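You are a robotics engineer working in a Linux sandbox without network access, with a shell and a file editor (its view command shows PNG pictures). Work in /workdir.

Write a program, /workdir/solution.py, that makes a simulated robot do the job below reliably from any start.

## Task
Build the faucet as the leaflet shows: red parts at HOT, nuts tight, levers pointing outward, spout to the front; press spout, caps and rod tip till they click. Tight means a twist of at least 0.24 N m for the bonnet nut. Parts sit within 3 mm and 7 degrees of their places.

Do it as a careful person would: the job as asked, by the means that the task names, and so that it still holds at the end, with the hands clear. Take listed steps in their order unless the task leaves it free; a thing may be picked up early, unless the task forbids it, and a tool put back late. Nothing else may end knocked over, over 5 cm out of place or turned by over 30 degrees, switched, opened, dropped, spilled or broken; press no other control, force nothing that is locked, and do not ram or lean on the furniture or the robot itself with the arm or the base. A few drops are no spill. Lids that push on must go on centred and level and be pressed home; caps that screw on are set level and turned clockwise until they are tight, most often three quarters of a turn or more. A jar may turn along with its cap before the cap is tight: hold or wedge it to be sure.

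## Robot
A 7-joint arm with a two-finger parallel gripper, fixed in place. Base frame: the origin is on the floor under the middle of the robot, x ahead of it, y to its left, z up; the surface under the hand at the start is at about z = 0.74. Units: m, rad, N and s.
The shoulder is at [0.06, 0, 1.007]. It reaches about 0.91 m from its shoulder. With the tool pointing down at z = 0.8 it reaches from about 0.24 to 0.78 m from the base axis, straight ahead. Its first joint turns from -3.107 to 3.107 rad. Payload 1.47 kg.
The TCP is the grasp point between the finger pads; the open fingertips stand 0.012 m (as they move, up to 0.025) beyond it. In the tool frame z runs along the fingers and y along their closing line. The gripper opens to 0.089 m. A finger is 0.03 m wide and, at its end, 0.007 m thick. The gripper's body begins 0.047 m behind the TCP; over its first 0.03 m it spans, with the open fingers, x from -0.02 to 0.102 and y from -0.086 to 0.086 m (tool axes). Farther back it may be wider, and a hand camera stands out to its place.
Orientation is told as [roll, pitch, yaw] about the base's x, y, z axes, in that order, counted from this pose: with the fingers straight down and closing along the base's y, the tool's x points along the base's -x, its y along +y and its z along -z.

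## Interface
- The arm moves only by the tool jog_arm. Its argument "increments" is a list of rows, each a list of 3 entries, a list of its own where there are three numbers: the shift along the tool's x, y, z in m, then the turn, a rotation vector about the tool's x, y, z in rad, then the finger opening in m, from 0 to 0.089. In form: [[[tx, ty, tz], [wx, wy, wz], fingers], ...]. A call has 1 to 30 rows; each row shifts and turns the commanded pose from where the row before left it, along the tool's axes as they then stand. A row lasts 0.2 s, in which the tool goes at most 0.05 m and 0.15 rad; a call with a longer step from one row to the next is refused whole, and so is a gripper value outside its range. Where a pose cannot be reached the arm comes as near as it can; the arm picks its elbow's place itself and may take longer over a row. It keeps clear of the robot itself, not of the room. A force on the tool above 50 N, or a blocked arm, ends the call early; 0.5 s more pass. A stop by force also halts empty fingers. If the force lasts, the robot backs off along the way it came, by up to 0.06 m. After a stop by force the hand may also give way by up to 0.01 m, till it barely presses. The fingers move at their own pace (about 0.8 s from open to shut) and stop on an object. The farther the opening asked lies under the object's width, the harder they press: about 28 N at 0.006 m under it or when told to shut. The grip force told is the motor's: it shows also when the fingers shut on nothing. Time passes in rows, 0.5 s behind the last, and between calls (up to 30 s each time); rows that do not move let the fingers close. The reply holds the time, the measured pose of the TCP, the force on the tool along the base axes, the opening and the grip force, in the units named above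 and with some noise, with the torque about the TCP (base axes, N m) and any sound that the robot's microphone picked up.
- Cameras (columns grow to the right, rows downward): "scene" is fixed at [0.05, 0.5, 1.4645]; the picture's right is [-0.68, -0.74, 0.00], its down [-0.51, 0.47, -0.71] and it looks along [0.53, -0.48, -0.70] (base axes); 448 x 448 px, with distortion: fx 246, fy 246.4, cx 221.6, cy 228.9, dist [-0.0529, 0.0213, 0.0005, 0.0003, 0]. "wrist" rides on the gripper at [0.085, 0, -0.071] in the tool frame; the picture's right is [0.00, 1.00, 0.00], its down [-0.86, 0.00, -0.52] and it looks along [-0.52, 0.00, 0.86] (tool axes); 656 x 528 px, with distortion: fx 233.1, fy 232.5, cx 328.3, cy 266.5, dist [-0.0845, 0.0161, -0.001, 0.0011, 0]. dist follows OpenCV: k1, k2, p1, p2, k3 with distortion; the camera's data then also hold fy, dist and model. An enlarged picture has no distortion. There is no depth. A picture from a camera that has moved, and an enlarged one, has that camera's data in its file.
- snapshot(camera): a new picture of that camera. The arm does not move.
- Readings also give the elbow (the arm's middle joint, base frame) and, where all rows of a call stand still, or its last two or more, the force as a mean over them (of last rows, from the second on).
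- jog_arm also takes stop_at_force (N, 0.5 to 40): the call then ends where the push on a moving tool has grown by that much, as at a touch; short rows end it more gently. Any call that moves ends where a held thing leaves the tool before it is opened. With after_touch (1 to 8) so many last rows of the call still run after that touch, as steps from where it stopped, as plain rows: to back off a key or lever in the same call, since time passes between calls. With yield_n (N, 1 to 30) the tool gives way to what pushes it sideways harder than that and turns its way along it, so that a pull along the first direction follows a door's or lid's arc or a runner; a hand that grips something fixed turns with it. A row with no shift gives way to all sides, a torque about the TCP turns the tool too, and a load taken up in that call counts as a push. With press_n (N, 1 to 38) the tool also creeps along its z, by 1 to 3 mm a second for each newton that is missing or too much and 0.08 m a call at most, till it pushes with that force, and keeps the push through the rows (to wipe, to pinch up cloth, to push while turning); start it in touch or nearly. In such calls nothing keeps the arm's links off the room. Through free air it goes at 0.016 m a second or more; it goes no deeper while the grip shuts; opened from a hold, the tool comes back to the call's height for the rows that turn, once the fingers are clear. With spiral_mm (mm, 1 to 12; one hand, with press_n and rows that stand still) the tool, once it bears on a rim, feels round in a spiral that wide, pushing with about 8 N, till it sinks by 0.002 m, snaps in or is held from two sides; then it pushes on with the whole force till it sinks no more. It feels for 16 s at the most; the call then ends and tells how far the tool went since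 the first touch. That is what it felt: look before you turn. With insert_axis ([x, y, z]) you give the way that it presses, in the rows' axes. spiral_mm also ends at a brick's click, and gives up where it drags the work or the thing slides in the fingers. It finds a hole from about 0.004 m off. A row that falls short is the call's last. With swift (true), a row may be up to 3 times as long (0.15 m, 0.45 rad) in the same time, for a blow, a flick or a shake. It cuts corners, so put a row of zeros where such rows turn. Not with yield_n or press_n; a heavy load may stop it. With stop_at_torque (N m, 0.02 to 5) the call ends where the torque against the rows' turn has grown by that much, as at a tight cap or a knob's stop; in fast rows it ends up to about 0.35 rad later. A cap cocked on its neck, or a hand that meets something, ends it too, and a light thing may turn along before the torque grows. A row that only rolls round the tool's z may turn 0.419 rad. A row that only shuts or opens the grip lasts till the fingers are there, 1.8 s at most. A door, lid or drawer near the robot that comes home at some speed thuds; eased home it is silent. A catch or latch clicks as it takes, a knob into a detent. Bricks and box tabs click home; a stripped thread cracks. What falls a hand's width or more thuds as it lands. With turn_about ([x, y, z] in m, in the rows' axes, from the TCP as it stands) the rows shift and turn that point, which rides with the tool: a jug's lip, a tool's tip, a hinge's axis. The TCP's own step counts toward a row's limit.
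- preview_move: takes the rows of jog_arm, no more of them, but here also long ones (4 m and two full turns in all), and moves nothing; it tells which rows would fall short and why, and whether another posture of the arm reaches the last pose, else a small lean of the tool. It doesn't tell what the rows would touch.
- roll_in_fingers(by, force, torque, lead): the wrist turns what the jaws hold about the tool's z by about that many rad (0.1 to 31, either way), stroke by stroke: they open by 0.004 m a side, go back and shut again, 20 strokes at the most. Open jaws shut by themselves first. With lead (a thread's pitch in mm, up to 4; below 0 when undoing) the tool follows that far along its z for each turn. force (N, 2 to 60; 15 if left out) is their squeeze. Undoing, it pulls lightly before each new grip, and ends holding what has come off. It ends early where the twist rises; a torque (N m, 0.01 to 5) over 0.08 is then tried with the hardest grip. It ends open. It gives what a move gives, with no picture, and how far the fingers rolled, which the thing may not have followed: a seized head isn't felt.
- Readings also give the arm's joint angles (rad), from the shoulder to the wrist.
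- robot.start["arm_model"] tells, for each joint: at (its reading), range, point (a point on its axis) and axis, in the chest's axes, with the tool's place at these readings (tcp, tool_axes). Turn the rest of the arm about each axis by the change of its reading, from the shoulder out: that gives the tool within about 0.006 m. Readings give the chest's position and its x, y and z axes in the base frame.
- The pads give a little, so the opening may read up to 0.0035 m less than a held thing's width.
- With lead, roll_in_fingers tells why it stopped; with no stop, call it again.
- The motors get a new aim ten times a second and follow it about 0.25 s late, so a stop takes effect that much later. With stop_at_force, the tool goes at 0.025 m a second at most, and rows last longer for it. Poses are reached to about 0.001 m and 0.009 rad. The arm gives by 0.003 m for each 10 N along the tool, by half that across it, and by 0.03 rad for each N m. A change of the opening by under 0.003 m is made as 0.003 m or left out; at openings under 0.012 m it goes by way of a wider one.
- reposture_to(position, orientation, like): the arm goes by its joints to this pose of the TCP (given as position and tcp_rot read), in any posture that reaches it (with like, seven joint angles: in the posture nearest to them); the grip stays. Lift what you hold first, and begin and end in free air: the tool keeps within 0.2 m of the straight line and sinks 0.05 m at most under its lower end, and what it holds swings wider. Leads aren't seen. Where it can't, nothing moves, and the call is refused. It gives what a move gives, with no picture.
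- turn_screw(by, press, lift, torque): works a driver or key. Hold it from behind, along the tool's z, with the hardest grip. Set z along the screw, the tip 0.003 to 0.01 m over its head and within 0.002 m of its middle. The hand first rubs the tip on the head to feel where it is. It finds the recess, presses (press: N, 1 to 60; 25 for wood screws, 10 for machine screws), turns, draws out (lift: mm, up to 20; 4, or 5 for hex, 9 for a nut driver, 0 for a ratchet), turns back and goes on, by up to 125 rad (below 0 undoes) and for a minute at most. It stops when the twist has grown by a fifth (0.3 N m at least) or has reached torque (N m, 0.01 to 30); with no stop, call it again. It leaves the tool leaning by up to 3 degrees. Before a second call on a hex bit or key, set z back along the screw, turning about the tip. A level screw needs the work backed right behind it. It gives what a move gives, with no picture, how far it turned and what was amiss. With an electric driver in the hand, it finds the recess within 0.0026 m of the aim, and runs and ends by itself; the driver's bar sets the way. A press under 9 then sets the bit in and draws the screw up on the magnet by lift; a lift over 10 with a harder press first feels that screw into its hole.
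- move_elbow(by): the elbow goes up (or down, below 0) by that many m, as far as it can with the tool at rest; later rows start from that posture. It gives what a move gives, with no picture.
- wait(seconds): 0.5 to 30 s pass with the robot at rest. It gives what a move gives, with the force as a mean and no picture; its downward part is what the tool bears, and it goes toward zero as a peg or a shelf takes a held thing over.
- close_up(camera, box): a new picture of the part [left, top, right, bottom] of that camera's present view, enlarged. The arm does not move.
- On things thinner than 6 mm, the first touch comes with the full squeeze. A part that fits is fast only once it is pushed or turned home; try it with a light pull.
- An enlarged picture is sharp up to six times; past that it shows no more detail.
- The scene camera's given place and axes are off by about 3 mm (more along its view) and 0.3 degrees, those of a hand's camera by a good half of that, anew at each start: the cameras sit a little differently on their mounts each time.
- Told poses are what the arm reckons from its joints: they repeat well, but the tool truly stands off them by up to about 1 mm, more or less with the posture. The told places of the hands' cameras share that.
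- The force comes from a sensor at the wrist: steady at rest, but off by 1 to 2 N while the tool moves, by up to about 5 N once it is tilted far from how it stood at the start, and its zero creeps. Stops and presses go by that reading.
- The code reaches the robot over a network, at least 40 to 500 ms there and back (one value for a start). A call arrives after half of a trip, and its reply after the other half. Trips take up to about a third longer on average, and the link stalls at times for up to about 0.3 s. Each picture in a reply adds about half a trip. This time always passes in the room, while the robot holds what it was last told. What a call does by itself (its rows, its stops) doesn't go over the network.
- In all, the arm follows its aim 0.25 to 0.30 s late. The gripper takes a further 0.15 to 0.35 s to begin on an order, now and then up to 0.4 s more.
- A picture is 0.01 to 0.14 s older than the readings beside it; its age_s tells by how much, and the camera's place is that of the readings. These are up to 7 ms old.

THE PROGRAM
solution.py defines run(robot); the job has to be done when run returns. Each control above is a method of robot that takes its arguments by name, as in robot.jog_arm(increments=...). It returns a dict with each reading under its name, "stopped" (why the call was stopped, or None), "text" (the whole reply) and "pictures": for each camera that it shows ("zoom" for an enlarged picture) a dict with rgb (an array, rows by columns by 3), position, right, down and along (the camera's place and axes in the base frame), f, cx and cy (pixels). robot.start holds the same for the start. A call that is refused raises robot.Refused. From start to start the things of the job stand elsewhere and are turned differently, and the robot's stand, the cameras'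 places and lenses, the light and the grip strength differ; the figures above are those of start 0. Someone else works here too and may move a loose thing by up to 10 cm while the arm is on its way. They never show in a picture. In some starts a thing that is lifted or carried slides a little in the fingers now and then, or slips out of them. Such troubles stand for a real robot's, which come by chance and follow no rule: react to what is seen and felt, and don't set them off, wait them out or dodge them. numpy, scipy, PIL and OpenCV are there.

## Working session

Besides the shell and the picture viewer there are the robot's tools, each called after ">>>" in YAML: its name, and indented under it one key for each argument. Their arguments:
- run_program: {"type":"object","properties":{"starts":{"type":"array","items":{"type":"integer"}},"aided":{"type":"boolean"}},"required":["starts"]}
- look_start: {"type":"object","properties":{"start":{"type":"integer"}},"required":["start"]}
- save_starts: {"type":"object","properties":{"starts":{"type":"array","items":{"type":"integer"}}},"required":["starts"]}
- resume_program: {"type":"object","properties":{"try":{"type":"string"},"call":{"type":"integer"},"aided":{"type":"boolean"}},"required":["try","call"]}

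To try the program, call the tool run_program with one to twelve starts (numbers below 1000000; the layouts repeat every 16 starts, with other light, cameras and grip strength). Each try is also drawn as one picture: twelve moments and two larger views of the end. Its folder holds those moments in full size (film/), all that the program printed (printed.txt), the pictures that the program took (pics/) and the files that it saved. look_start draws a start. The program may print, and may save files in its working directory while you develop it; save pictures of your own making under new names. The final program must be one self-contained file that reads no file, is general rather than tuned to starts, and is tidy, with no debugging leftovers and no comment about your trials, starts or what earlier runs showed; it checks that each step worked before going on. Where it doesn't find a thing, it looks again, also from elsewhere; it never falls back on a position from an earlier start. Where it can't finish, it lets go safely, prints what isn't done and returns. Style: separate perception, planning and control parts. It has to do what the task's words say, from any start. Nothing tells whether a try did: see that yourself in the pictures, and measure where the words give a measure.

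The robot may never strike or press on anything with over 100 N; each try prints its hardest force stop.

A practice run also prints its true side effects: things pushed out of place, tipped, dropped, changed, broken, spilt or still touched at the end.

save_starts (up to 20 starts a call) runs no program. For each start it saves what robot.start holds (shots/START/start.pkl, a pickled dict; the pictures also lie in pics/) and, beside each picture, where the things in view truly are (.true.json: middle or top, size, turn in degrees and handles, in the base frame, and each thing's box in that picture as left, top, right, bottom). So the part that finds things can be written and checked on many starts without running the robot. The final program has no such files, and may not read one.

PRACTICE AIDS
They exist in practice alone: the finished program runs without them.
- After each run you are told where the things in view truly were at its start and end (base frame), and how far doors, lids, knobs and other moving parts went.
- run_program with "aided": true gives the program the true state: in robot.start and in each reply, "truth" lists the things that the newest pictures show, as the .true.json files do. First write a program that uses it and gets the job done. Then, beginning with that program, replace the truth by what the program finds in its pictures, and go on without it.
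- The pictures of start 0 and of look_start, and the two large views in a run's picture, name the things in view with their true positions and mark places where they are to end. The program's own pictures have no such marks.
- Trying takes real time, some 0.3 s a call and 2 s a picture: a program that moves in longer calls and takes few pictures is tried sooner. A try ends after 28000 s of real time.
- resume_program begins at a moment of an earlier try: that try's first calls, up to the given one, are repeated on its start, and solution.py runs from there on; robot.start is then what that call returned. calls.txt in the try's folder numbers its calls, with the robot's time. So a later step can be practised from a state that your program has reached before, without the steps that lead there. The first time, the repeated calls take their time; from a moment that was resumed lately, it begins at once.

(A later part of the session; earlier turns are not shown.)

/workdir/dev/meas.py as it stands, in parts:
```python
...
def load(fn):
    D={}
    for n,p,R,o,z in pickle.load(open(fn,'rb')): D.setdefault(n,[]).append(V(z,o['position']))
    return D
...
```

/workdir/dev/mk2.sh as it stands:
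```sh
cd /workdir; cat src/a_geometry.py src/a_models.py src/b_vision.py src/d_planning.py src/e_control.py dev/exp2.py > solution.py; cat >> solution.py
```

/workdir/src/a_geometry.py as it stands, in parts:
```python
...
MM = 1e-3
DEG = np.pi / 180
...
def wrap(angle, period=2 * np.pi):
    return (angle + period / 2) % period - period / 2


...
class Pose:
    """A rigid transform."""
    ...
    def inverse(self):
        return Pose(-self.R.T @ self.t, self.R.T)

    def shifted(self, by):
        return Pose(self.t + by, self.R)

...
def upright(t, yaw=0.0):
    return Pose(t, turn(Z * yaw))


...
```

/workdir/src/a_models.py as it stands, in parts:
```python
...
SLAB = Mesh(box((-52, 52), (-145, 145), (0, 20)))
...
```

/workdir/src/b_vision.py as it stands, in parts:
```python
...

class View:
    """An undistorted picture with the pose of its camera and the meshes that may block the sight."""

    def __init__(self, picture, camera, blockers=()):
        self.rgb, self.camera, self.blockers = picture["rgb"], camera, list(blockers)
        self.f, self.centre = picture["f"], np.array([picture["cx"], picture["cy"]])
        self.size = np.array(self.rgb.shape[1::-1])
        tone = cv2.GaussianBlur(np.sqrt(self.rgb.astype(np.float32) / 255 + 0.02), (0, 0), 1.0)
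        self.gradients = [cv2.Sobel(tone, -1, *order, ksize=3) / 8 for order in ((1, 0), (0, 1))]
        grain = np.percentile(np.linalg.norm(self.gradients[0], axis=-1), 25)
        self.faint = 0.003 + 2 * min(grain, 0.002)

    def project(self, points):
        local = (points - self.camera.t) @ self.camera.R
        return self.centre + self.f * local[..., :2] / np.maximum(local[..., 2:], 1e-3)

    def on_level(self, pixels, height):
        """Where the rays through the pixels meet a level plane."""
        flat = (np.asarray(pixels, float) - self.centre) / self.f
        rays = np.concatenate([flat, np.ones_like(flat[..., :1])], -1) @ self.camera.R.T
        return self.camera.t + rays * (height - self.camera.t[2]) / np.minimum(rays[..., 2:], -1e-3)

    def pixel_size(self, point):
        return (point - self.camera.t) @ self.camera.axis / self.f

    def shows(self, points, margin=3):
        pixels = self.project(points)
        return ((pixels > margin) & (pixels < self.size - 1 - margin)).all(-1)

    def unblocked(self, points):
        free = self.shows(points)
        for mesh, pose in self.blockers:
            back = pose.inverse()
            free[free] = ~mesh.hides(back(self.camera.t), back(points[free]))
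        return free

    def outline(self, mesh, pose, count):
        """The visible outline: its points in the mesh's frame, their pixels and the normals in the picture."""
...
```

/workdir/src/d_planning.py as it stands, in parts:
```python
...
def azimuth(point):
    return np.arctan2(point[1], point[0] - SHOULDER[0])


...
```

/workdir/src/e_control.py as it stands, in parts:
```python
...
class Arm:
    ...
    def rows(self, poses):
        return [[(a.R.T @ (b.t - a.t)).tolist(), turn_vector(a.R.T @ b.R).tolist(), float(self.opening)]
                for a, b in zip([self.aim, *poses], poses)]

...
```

View /tmp/a.png

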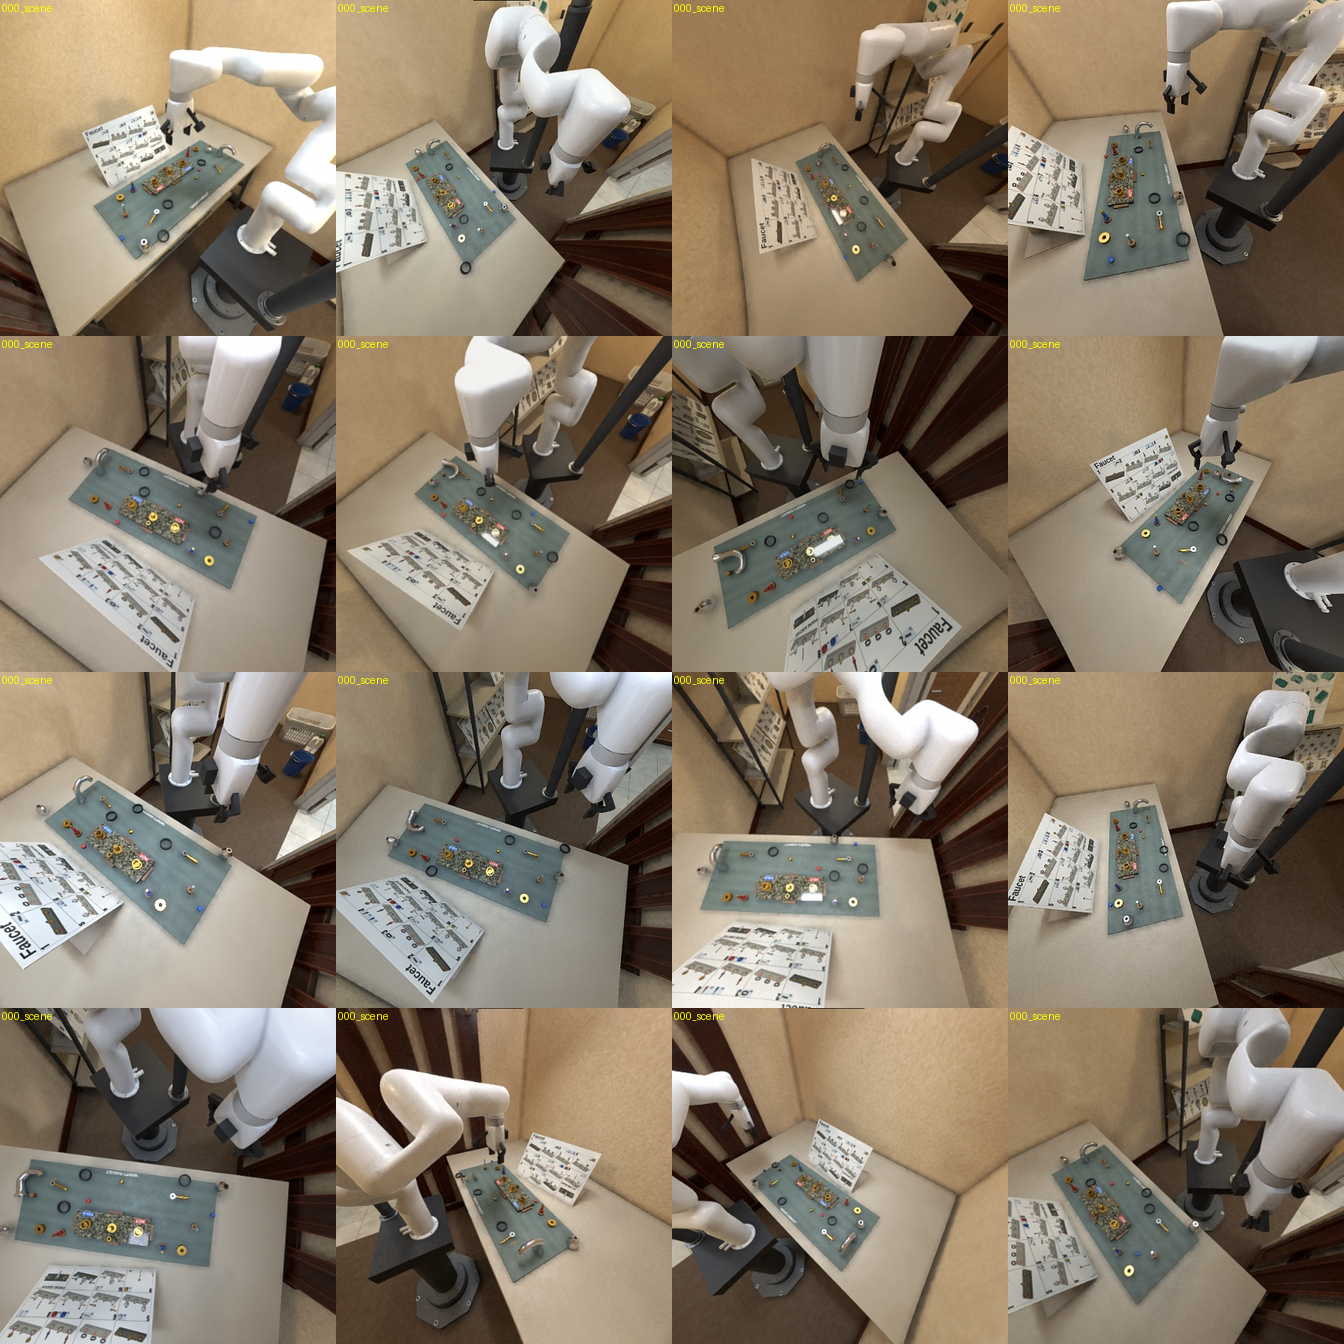

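View /tmp/b.png

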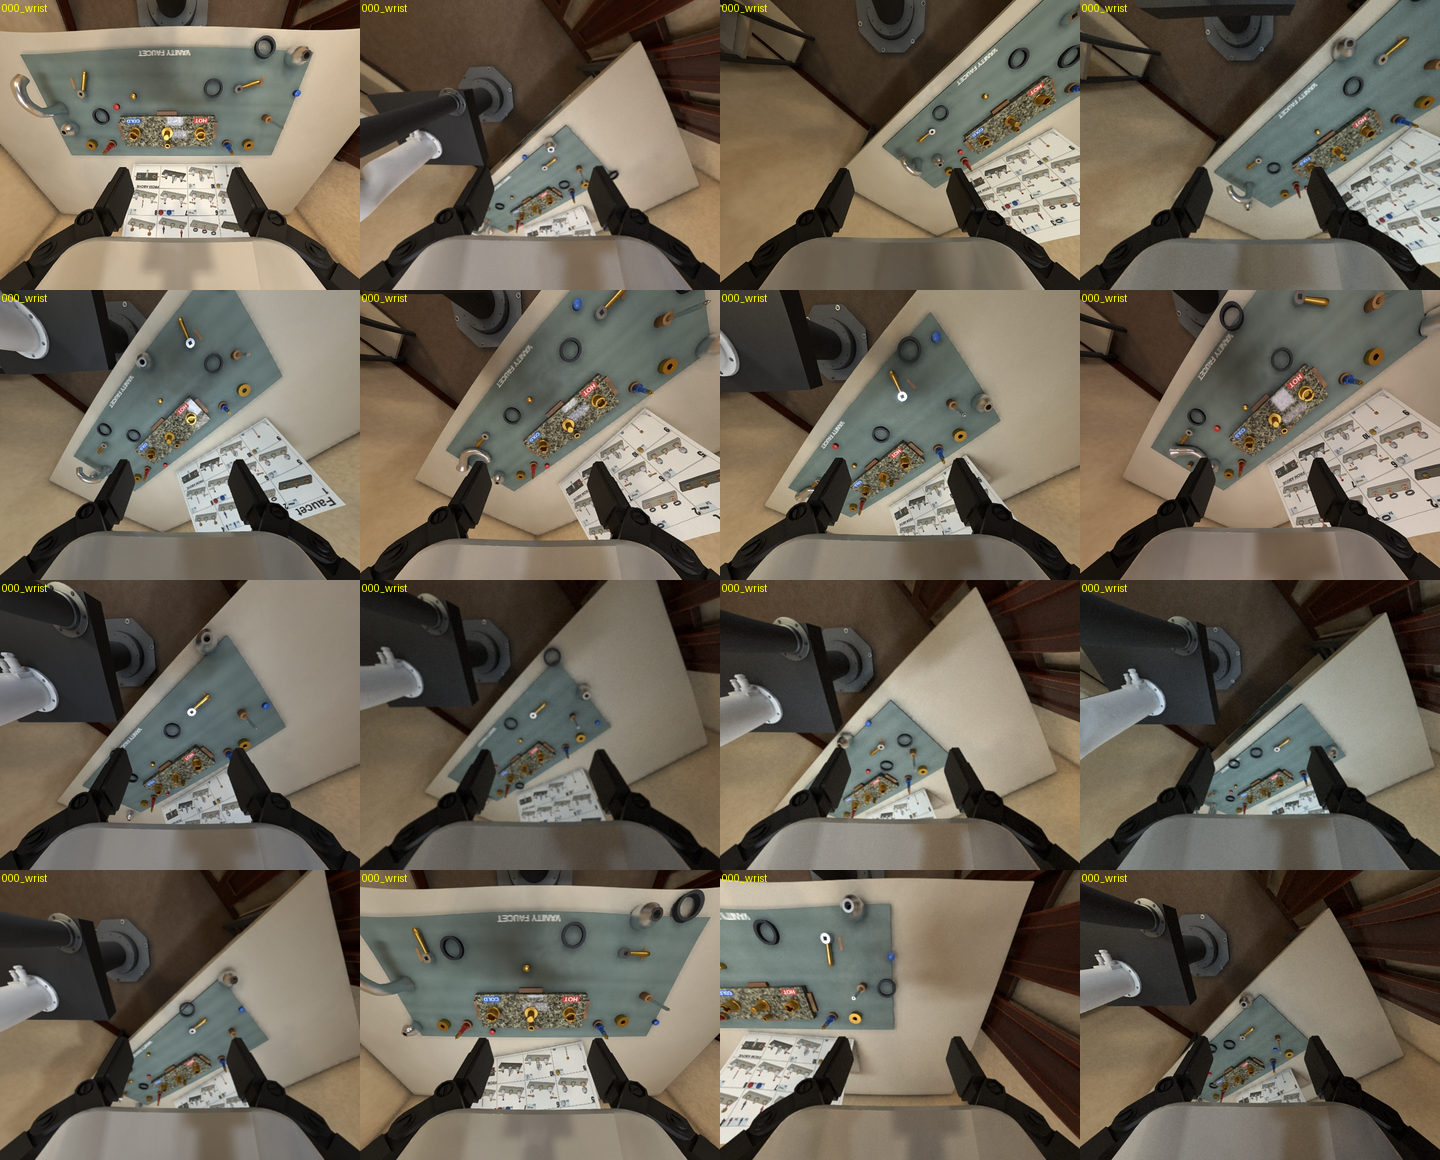

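```bash
cd /workdir && python3 - <<'E'
import re
s=open('src/b_vision.py').read()
old=s[s.index('class View:'):s.index('    def project(self, points):')]
new='''class View:
    """An undistorted picture with the pose of its camera and the meshes that may block the sight."""

    def __init__(self, rgb, f, centre, camera, blockers=()):
        self.rgb, self.f, self.centre, self.camera, self.blockers = rgb, f, np.array(centre), camera, list(blockers)
        self.size = np.array(rgb.shape[1::-1])
        tone = cv2.GaussianBlur(np.sqrt(rgb.astype(np.float32) / 255 + 0.02), (0, 0), 1.0)
        self.gradients = [cv2.Sobel(tone, -1, *order, ksize=3) / 8 for order in ((1, 0), (0, 1))]
        grain = np.percentile(np.linalg.norm(self.gradients[0], axis=-1), 25)
        self.faint = 0.003 + 2 * min(grain, 0.002)

    @classmethod
    def of(cls, picture, camera=None, blockers=()):
        rgb, f, cx, cy = (picture[key] for key in ("rgb", "f", "cx", "cy"))
        if picture.get("dist") is not None:
            lens = [np.array([[f, 0, cx], [0, fy, cy], [0, 0, 1]]) for fy in (picture.get("fy", f), f)]
            rgb = cv2.undistort(rgb, lens[0], np.array(picture["dist"], float), None, lens[1])
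        return cls(rgb, f, (cx, cy), camera or told_pose(picture), blockers)

    def shrunk(self, factor):
        rgb = cv2.resize(self.rgb, None, fx=1 / factor, fy=1 / factor, interpolation=cv2.INTER_AREA)
        return View(rgb, self.f / factor, (self.centre + 0.5) / factor - 0.5, self.camera, self.blockers)

    def colours(self, points):
        """The picture's colours at a grid of points; black outside of it."""
        return cv2.remap(self.rgb, self.project(points).astype(np.float32), None, cv2.INTER_LINEAR)

'''
s=s.replace(old,'''def told_pose(picture):
    axes = np.transpose([picture["right"], picture["down"], picture["along"]])
    return Pose(picture["position"], Rotation.from_matrix(axes).as_matrix())


'''+new)
open('src/b_vision.py','w').write(s)
E
cat > src/c_perception.py <<'EOF'


# ======================================================================================================
# Perception: the mat, the deck and the loose parts
# ======================================================================================================

def grid(frame, xs, ys):
    """Points on a frame's level plane, with x running down the rows."""
    x, y = np.meshgrid(xs, ys, indexing="ij")
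    return frame(np.stack([x, y, 0 * x], -1))


def tints(rgb):
    """The log ratios of red and of blue to green, and the brightness."""
    r, g, b = np.moveaxis(np.log(rgb.astype(np.float32) + 6), -1, 0)
    return r - g, b - g, rgb.max(-1) / 255


def is_teal(rgb):
    red, blue, light = tints(rgb)
    return (red < -0.05) & (abs(blue) < 0.3) & (light > 0.15)


def largest_blob(mask):
    count, labels, stats, _ = cv2.connectedComponentsWithStats(mask.astype(np.uint8))
    return labels == 1 + stats[1:, cv2.CC_STAT_AREA].argmax() if count > 1 else mask


def rectangle_around(points):
    """The frame and half sizes of the tightest level rectangle; its x runs across it, away from the robot."""
    centre, sizes, angle = cv2.minAreaRect(points[:, :2].astype(np.float32))
    yaw = angle * DEG + np.pi / 2 * (sizes[0] > sizes[1])
    yaw = azimuth(centre) + wrap(yaw - azimuth(centre), np.pi)
    return upright([*centre, points[0, 2]], yaw), np.sort(sizes) / 2


def find_mat(views, height):
    """The frame and half sizes of the teal mat, or None."""
    points = grid(Pose([0, 0, height]), np.arange(-0.6, 1.2, 0.003), np.arange(-1.1, 1.1, 0.003))
    teal = np.any([is_teal(cv2.medianBlur(view.colours(points), 3)) for view in views], 0)
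    teal = largest_blob(cv2.morphologyEx(teal.astype(np.uint8), cv2.MORPH_OPEN, np.ones((5, 5))))
    return rectangle_around(points[teal]) if teal.sum() * 0.003 ** 2 > 0.08 else None


def find_slab(view, mat, half):
    """The deck's rough pose: the one big thing on the mat. None if it has not the deck's size."""
    points = grid(mat.shifted(Z * 20 * MM), *(np.arange(-h + 0.02, h - 0.02, 0.002) for h in half))
    other = ~is_teal(cv2.medianBlur(view.colours(points), 5)) & view.shows(points)
    other = cv2.morphologyEx(other.astype(np.uint8), cv2.MORPH_CLOSE, np.ones((3, 3)))
    other = largest_blob(cv2.morphologyEx(other, cv2.MORPH_OPEN, np.ones((31, 31))))
    if other.any():
        frame, size = rectangle_around(points[other > 0])
        if np.allclose(size, SLAB.vertices.max(0)[:2], atol=0.025):
            return frame.shifted(-Z * 20 * MM)
    return None
EOF
cat > dev/lib.py <<'EOF'
import glob,pickle,json,sys,os,time
for _f in sorted(glob.glob('/workdir/src/[a-y]*.py')): exec(compile(open(_f).read(),_f,'exec'))
np.set_printoptions(suppress=True,linewidth=160)
def pngpic(fn):
    z=json.load(open(fn[:-4]+'.json')); z['rgb']=cv2.imread(fn)[...,::-1].copy(); return z
def truth(s):
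    T={}
    for c in ('scene','wrist'):
        for t in json.load(open(f'/workdir/shots/{s%16}/pics/000_{c}.true.json'))['things']: T[(t['name'],tuple(t['centre']))]=t
    return list(T.values())
def overlay(v,items,s=1.0,gamma=0.75,n=400):
    im=(255*(v.rgb[...,::-1]/255.)**gamma).astype(np.uint8).copy()
    im=cv2.resize(im,None,fx=s,fy=s,interpolation=cv2.INTER_AREA)
    for mesh,pose in items:
        _,px,_=v.outline(mesh,pose,n)
        for p in px: cv2.circle(im,tuple(int(round(c*16)) for c in (p+.5)*s-.5),10,(255,0,255),-1,cv2.LINE_AA,4)
    return im
def sheet(ims,cols,fn='/tmp/a.png'):
    h=max(i.shape[0] for i in ims); w=max(i.shape[1] for i in ims)
    W=np.zeros((h*((len(ims)+cols-1)//cols),w*cols,3),np.uint8)
    for k,i in enumerate(ims): W[k//cols*h:k//cols*h+i.shape[0],k%cols*w:k%cols*w+i.shape[1]]=i
    cv2.imwrite(fn,W)
EOF
python3 - <<'E'
exec(open('/workdir/dev/lib.py').read())
for s in range(16):
    S=pickle.load(open(f'/workdir/shots/{s}/start.pkl','rb'))
    v=View.of(S['pictures']['scene'])
    mat,half=find_mat([v],.749)
    T=truth(s); c=[np.array(t['centre']) for t in T if 'cartridge' in t['name']]
    yaw=[t['yaw'] for t in T if 'cartridge' in t['name']][0]+90
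    deck=upright(np.r_[((c[0]+c[1])/2)[:2],.749],yaw*DEG)@Pose([-.05,0,0])
    col=np.median(v.colours(grid(mat,np.linspace(-.15,.15,20),np.linspace(-.38,.38,20))).reshape(-1,3),0)
    sl=find_slab(v,mat,half)
    print(s,'deck',deck.t[:2].round(3),yaw,'mat',deck.inverse()(mat.t)[:2].round(3),round(mat.yaw/DEG,1),half.round(3),col,np.round(tints(col)[:2],2), None if sl is None else deck.inverse()(sl.t)[:2].round(3), 'bells',[deck.inverse()(t['centre']).round(2)[:2].tolist() for t in T if 'bell' in t['name']])
print(S['pictures']['wrist'].keys(), S['arm_model'])
E
```

```text
0 deck [0.545 0.01 ] 0.0 mat [-0.058 -0.008] 0.0 [0.166 0.403] [115. 127. 117.] [-0.09 -0.08] [-0.003  0.016] bells [[-0.01, -0.32], [-0.21, 0.34]]
1 deck [0.414 0.428] 45.0 mat [-0.071 -0.021] 45.0 [0.168 0.402] [113. 128. 122.] [-0.12 -0.05] [-0.007  0.002] bells [[-0.01, -0.4], [-0.21, 0.3]]Traceback (most recent call last):
  File "<stdin>", line 5, in <module>
TypeError: cannot unpack non-iterable NoneType object
```

```bash
cd /workdir && python3 - <<'E'
exec(open('/workdir/dev/lib.py').read())
for s in range(16):
    S=pickle.load(open(f'/workdir/shots/{s}/start.pkl','rb'))
    T=truth(s); c=[np.array(t['centre']) for t in T if 'cartridge' in t['name']]
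    yaw=[t['yaw'] for t in T if 'cartridge' in t['name']][0]+90
    deck=upright(np.r_[((c[0]+c[1])/2)[:2],.749],yaw*DEG)@Pose([-.05,0,0])
    out=[]
    for cam in ('scene','wrist'):
        v=View.of(S['pictures'][cam])
        P=grid(deck,np.linspace(-.2,.08,30),np.linspace(-.38,.38,30)); col=v.colours(P)[v.shows(P)]
        col=col[col.max(1)>50]
        r,b,l=tints(col); P=grid(deck,np.linspace(-.15,.08,30),np.linspace(.5,.6,10)); tb=np.median(v.colours(P).reshape(-1,3),0)
        out.append('%s mat r %.2f %.2f %.2f b %.2f l %.2f | table r %.2f b %.2f l %.2f'%(cam[0],*np.percentile(r,[10,50,70]),np.median(b),np.median(l),*tints(tb)))
    print(s,deck.t[:2].round(3),*out)
print(S['pictures']['wrist'].keys(), S['arm_model'])
E
```

```text
0 [0.545 0.01 ] s mat r -0.13 -0.10 -0.07 b -0.06 l 0.49 | table r 0.07 b -0.13 l 0.75 w mat r -0.11 -0.08 -0.05 b -0.08 l 0.47 | table r 0.10 b -0.17 l 0.75
1 [0.414 0.428] s mat r -0.14 -0.12 -0.10 b -0.04 l 0.50 | table r 0.06 b -0.12 l 0.65 w mat r -0.10 -0.09 -0.03 b -0.04 l 0.51 | table r 0.09 b -0.12 l 0.73
2 [0.484 0.428] s mat r -0.03 -0.01 0.01 b -0.15 l 0.40 | table r 0.16 b -0.24 l 0.59 w mat r -0.10 -0.09 -0.04 b -0.10 l 0.45 | table r 0.00 b 0.00 l 0.00
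3 [0.519 0.393] s mat r -0.10 -0.09 -0.07 b -0.06 l 0.43 | table r 0.00 b 0.00 l 0.00 w mat r -0.17 -0.15 -0.13 b -0.03 l 0.44 | table r 0.00 b 0.00 l 0.00
4 [0.378 0.393] s mat r -0.12 -0.10 -0.07 b -0.02 l 0.44 | table r 0.07 b -0.09 l 0.61 w mat r -0.16 -0.13 -0.11 b -0.02 l 0.44 | table r 0.00 b 0.00 l 0.00
5 [0.484 0.428] s mat r -0.10 -0.08 -0.06 b -0.08 l 0.43 | table r 0.09 b -0.16 l 0.61 w mat r -0.09 -0.07 -0.04 b -0.08 l 0.42 | table r 0.00 b 0.00 l 0.00
6 [0.449 0.393] s mat r -0.12 -0.10 -0.08 b -0.07 l 0.38 | table r 0.08 b -0.16 l 0.52 w mat r -0.12 -0.10 -0.05 b -0.07 l 0.45 | table r 0.08 b -0.17 l 0.60
7 [0.484 0.357] s mat r -0.12 -0.09 -0.05 b -0.05 l 0.44 | table r 0.07 b -0.12 l 0.64 w mat r -0.05 -0.03 0.01 b -0.09 l 0.39 | table r 0.00 b 0.00 l 0.00
8 [0.378 0.393] s mat r -0.16 -0.14 -0.12 b 0.01 l 0.54 | table r 0.05 b -0.09 l 0.73 w mat r -0.15 -0.13 -0.11 b 0.00 l 0.40 | table r 0.06 b -0.11 l 0.56
9 [0.449 0.392] s mat r -0.18 -0.17 -0.15 b 0.02 l 0.43 | table r 0.02 b -0.07 l 0.56 w mat r -0.16 -0.13 -0.09 b -0.03 l 0.36 | table r 0.05 b -0.13 l 0.50
10 [0.484 0.287] s mat r -0.11 -0.09 -0.08 b -0.05 l 0.53 | table r 0.09 b -0.12 l 0.71 w mat r -0.14 -0.11 -0.01 b -0.04 l 0.52 | table r 0.05 b -0.12 l 0.71
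11 [0.52  0.392] s mat r -0.13 -0.11 -0.09 b -0.04 l 0.48 | table r 0.06 b -0.10 l 0.64 w mat r -0.21 -0.18 -0.13 b -0.01 l 0.48 | table r -0.01 b -0.07 l 0.61
12 [0.449 0.463] s mat r -0.15 -0.14 -0.13 b 0.01 l 0.45 | table r 0.05 b -0.09 l 0.58 w mat r -0.14 -0.13 -0.10 b -0.03 l 0.45 | table r 0.06 b -0.11 l 0.60
13 [0.545 0.01 ] s mat r -0.10 -0.07 -0.02 b -0.07 l 0.46 | table r 0.10 b -0.15 l 0.66 w mat r -0.12 -0.10 -0.07 b -0.06 l 0.44 | table r 0.00 b 0.00 l 0.00
14 [ 0.495 -0.09 ] s mat r -0.13 -0.11 -0.07 b -0.03 l 0.47 | table r 0.12 b -0.17 l 0.56 w mat r -0.12 -0.10 -0.06 b -0.05 l 0.47 | table r 0.14 b -0.19 l 0.56
15 [0.555 0.357] s mat r -0.12 -0.10 -0.08 b -0.06 l 0.40 | table r 0.09 b -0.14 l 0.55 w mat r -0.14 -0.11 -0.06 b -0.05 l 0.39 | table r 0.07 b -0.14 l 0.56
dict_keys(['position', 'right', 'down', 'along', 'f', 'cx', 'cy', 'fy', 'dist', 'model', 'age_s', 'rgb']) {'at': [1.59104, -0.02985, 0.00698, 1.75214, 0.00035, 1.41878, -1.54357], 'range': [[-3.05433, 3.05433], [-2.02458, 2.05949], [-3.05433, 3.05433], [-0.05236, 3.15905], [-3.05433, 3.05433], [-1.65806, 3.10669], [-3.05433, 3.05433]], 'point': [[0.06, 0.0, 0.0], [0.06, 0.0, 0.0], [0.0602, -0.0088, 0.2929], [0.0587, 0.0437, 0.2944], [0.0492, 0.3938, 0.3194], [0.0492, 0.3938, 0.3194], [0.0471, 0.4699, 0.2224]], 'axis': [[0.0, 0.0, 1.0], [-0.9998, -0.0203, 0.0], [0.0006, -0.0299, 0.9996], [-0.9996, -0.0273, -0.0002], [-0.027, 0.9882, -0.1508], [-0.9996, -0.0273, 0.0001], [-0.0001, 0.0006, -1.0]], 'slides': [False, False, False, False, False, False, False], 'tcp': [0.0471, 0.47, 0.0726], 'tool_axes': [[-1.0, -0.0002, 0.0001], [-0.0002, 1.0, 0.0006], [-0.0001, 0.0006, -1.0]]}
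```

```bash
cd /workdir && cat > src/c_perception.py <<'EOF'


# ======================================================================================================
# Perception: the mat, the deck and the loose parts
# ======================================================================================================

def grid(frame, xs, ys):
    """Points on a frame's level plane, with x running down the rows."""
    x, y = np.meshgrid(xs, ys, indexing="ij")
    return frame(np.stack([x, y, 0 * x], -1))


def tints(rgb):
    """The log ratios of red and of blue to green, and the brightness."""
    r, g, b = np.moveaxis(np.log(rgb.astype(np.float32) + 6), -1, 0)
    return np.stack([r - g, b - g, rgb.max(-1) / 255], -1)


def largest_blob(mask):
    count, labels, stats, _ = cv2.connectedComponentsWithStats(mask.astype(np.uint8))
    return labels == 1 + stats[1:, cv2.CC_STAT_AREA].argmax() if count > 1 else mask > 0


def opened(mask, size):
    return cv2.morphologyEx(mask.astype(np.uint8), cv2.MORPH_OPEN, np.ones((size, size))) > 0


def rectangle_around(points):
    """The frame and half sizes of the tightest level rectangle; its x runs across it, away from the robot."""
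    centre, sizes, angle = cv2.minAreaRect(points[:, :2].astype(np.float32))
    yaw = angle * DEG + np.pi / 2 * (sizes[0] > sizes[1])
    yaw = azimuth(centre) + wrap(yaw - azimuth(centre), np.pi)
    return upright([*centre, points[0, 2]], yaw), np.sort(sizes) / 2


@dataclass
class Mat:
    """The teal mat: its frame, its half sizes, and its tints as the camera shows them."""
    frame: Pose
    half: np.ndarray
    tint: np.ndarray

    def covers(self, points, margin=0.0):
        return (abs(self.frame.inverse()(points)[..., :2]) < self.half + margin).all(-1)

    def shown_by(self, rgb):
        red, blue, light = np.moveaxis(tints(rgb) - [*self.tint[:2], 0], -1, 0)
        return (abs(red) < 0.07) & (abs(blue) < 0.12) & (light > 0.15)


def find_mat(view, height):
    """The mat is the greenest large area in the picture. Returns None if there is none."""
    cell = 0.003
    points = grid(Pose([0, 0, height]), np.arange(-0.6, 1.2, cell), np.arange(-1.1, 1.1, cell))
    rgb = cv2.medianBlur(view.colours(points), 5)
    lit = tints(rgb)[rgb.max(-1) > 55]
    greenest = lit[np.argsort(lit[:, 0])[:int(0.15 / cell ** 2)]]
    mat = Mat(Pose(), np.zeros(2), np.median(greenest, 0))
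    area = largest_blob(opened(mat.shown_by(rgb), 7))
    if area.sum() * cell ** 2 < 0.1:
        return None
    return Mat(*rectangle_around(points[area]), np.median(tints(rgb[area]), 0))


def find_slab(view, mat):
    """The deck's rough pose: it is the one big thing on the mat. Returns None if there is none of its size."""
    points = grid(mat.frame.shifted(Z * 20 * MM), *(np.arange(0.02 - h, h - 0.02, 0.002) for h in mat.half))
    other = ~opened(mat.shown_by(cv2.medianBlur(view.colours(points), 3)), 5) & view.shows(points)
    other = largest_blob(opened(other, 35))
    if other.any():
        frame, size = rectangle_around(points[other])
        if np.allclose(size, SLAB.vertices.max(0)[:2], atol=0.025):
            return frame.shifted(-Z * 20 * MM)
    return None
EOF
cat >> dev/lib.py <<'EOF'
def truedeck(s):
    T=truth(s); c=[np.array(t['centre']) for t in T if 'cartridge' in t['name']]
    yaw=[t['yaw'] for t in T if 'cartridge' in t['name']][0]+90
    return upright(np.r_[((c[0]+c[1])/2)[:2],.749],yaw*DEG)@Pose([-.05,0,0])
EOF
python3 - <<'E'
exec(open('/workdir/dev/lib.py').read())
for s in range(16):
    S=pickle.load(open(f'/workdir/shots/{s}/start.pkl','rb'))
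    v=View.of(S['pictures']['scene'])
    mat=find_mat(v,.749); deck=truedeck(s); T=truth(s)
    sl=find_slab(v,mat)
    print(s,'deck',deck.t[:2].round(3),'mat',deck.inverse()(mat.frame.t)[:2].round(3),round(mat.frame.yaw/DEG,1),mat.half.round(3),mat.tint.round(2), None if sl is None else (deck.inverse()(sl.t)[:2].round(3),round(sl.yaw/DEG,1)), 'bells',[deck.inverse()(t['centre']).round(2)[:2].tolist() for t in T if 'bell' in t['name']])
P=np.array([truedeck(s).inverse()(t['centre']) for s in range(16) for t in truth(s)]); print(P.min(0),P.max(0))
E
```

```text
0 deck [0.545 0.01 ] mat [-0.057  0.002] 0.0 [0.166 0.398] [-0.11 -0.05  0.5 ] (array([-0.002,  0.014]), np.float64(0.0)) bells [[-0.01, -0.32], [-0.21, 0.34]]
1 deck [0.414 0.428] mat [-0.068 -0.016] 45.0 [0.165 0.397] [-0.13 -0.04  0.51] (array([-0.008, -0.004]), np.float64(45.0)) bells [[-0.01, -0.4], [-0.21, 0.3]]
2 deck [0.484 0.428] mat [-0.06   0.005] 45.0 [0.164 0.396] [-0.02 -0.15  0.4 ] (array([0.002, 0.001]), np.float64(45.0)) bells [[-0.04, -0.27], [-0.08, 0.41]]
3 deck [0.519 0.393] mat [-0.056 -0.011] 45.5 [0.166 0.4  ] [-0.09 -0.06  0.43] (array([0.004, 0.004]), np.float64(45.5)) bells [[-0.0, -0.43], [-0.24, 0.16]]
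4 deck [0.378 0.393] mat [-0.064 -0.008] 45.0 [0.164 0.389] [-0.11 -0.02  0.44] (array([-0.004, -0.006]), np.float64(45.0)) bells [[-0.1, -0.43], [-0.21, 0.12]]
5 deck [0.484 0.428] mat [-0.06  0.  ] 45.0 [0.164 0.39 ] [-0.09 -0.07  0.43] (array([ 0.001, -0.004]), np.float64(45.0)) bells [[-0.01, -0.34], [0.09, 0.38]]
6 deck [0.449 0.393] mat [-0.06  -0.004] 45.0 [0.163 0.386] [-0.11 -0.06  0.38] (array([-0.   , -0.003]), np.float64(45.0)) bells [[-0.01, -0.44], [0.01, 0.37]]
7 deck [0.484 0.357] mat [-0.056  0.006] 45.0 [0.164 0.386] [-0.1  -0.04  0.45] (array([-0.003,  0.007]), np.float64(45.0)) bells [[-0.02, -0.28], [0.08, 0.4]]
8 deck [0.378 0.393] mat [-0.067 -0.003] 45.0 [0.168 0.388] [-0.14  0.01  0.54] (array([-0.003,  0.003]), np.float64(45.0)) bells [[0.07, -0.44], [-0.25, 0.35]]
9 deck [0.449 0.392] mat [-0.061 -0.007] 45.0 [0.164 0.391] [-0.17  0.02  0.43] (array([-0.005, -0.   ]), np.float64(45.0)) bells [[0.04, -0.4], [-0.09, 0.39]]
10 deck [0.484 0.287] mat [-0.063 -0.009] 45.6 [0.17  0.394] [-0.1  -0.04  0.53] (array([ 0.002, -0.006]), np.float64(45.6)) bells [[-0.06, -0.43], [-0.24, 0.18]]
11 deck [0.52  0.392] mat [-0.055 -0.002] 45.0 [0.163 0.395] [-0.11 -0.03  0.49] (array([0.003, 0.011]), np.float64(45.0)) bells [[-0.02, -0.43], [0.01, 0.36]]
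12 deck [0.449 0.463] mat [-0.061 -0.008] 45.0 [0.165 0.4  ] [-0.14  0.02  0.45] (array([-0.   , -0.003]), np.float64(45.0)) bells [[0.07, -0.43], [-0.21, 0.41]]
13 deck [0.545 0.01 ] mat [-0.057 -0.004] -0.0 [0.164 0.386] [-0.08 -0.07  0.46] (array([-0.005, -0.008]), np.float64(0.0)) bells [[0.06, -0.39], [-0.22, 0.24]]
14 deck [ 0.495 -0.09 ] mat [-0.062  0.001] 0.0 [0.163 0.387] [-0.11 -0.02  0.48] (array([-0.006, -0.005]), np.float64(-0.0)) bells [[-0.01, -0.33], [-0.21, 0.31]]
15 deck [0.555 0.357] mat [-0.064  0.001] 45.0 [0.167 0.392] [-0.1  -0.05  0.4 ] (array([-0.003,  0.001]), np.float64(45.0)) bells [[0.01, -0.42], [-0.24, 0.34]]
[-0.24804551 -0.43946686 -0.003     ] [0.1076292 0.4065864 0.054    ]
```

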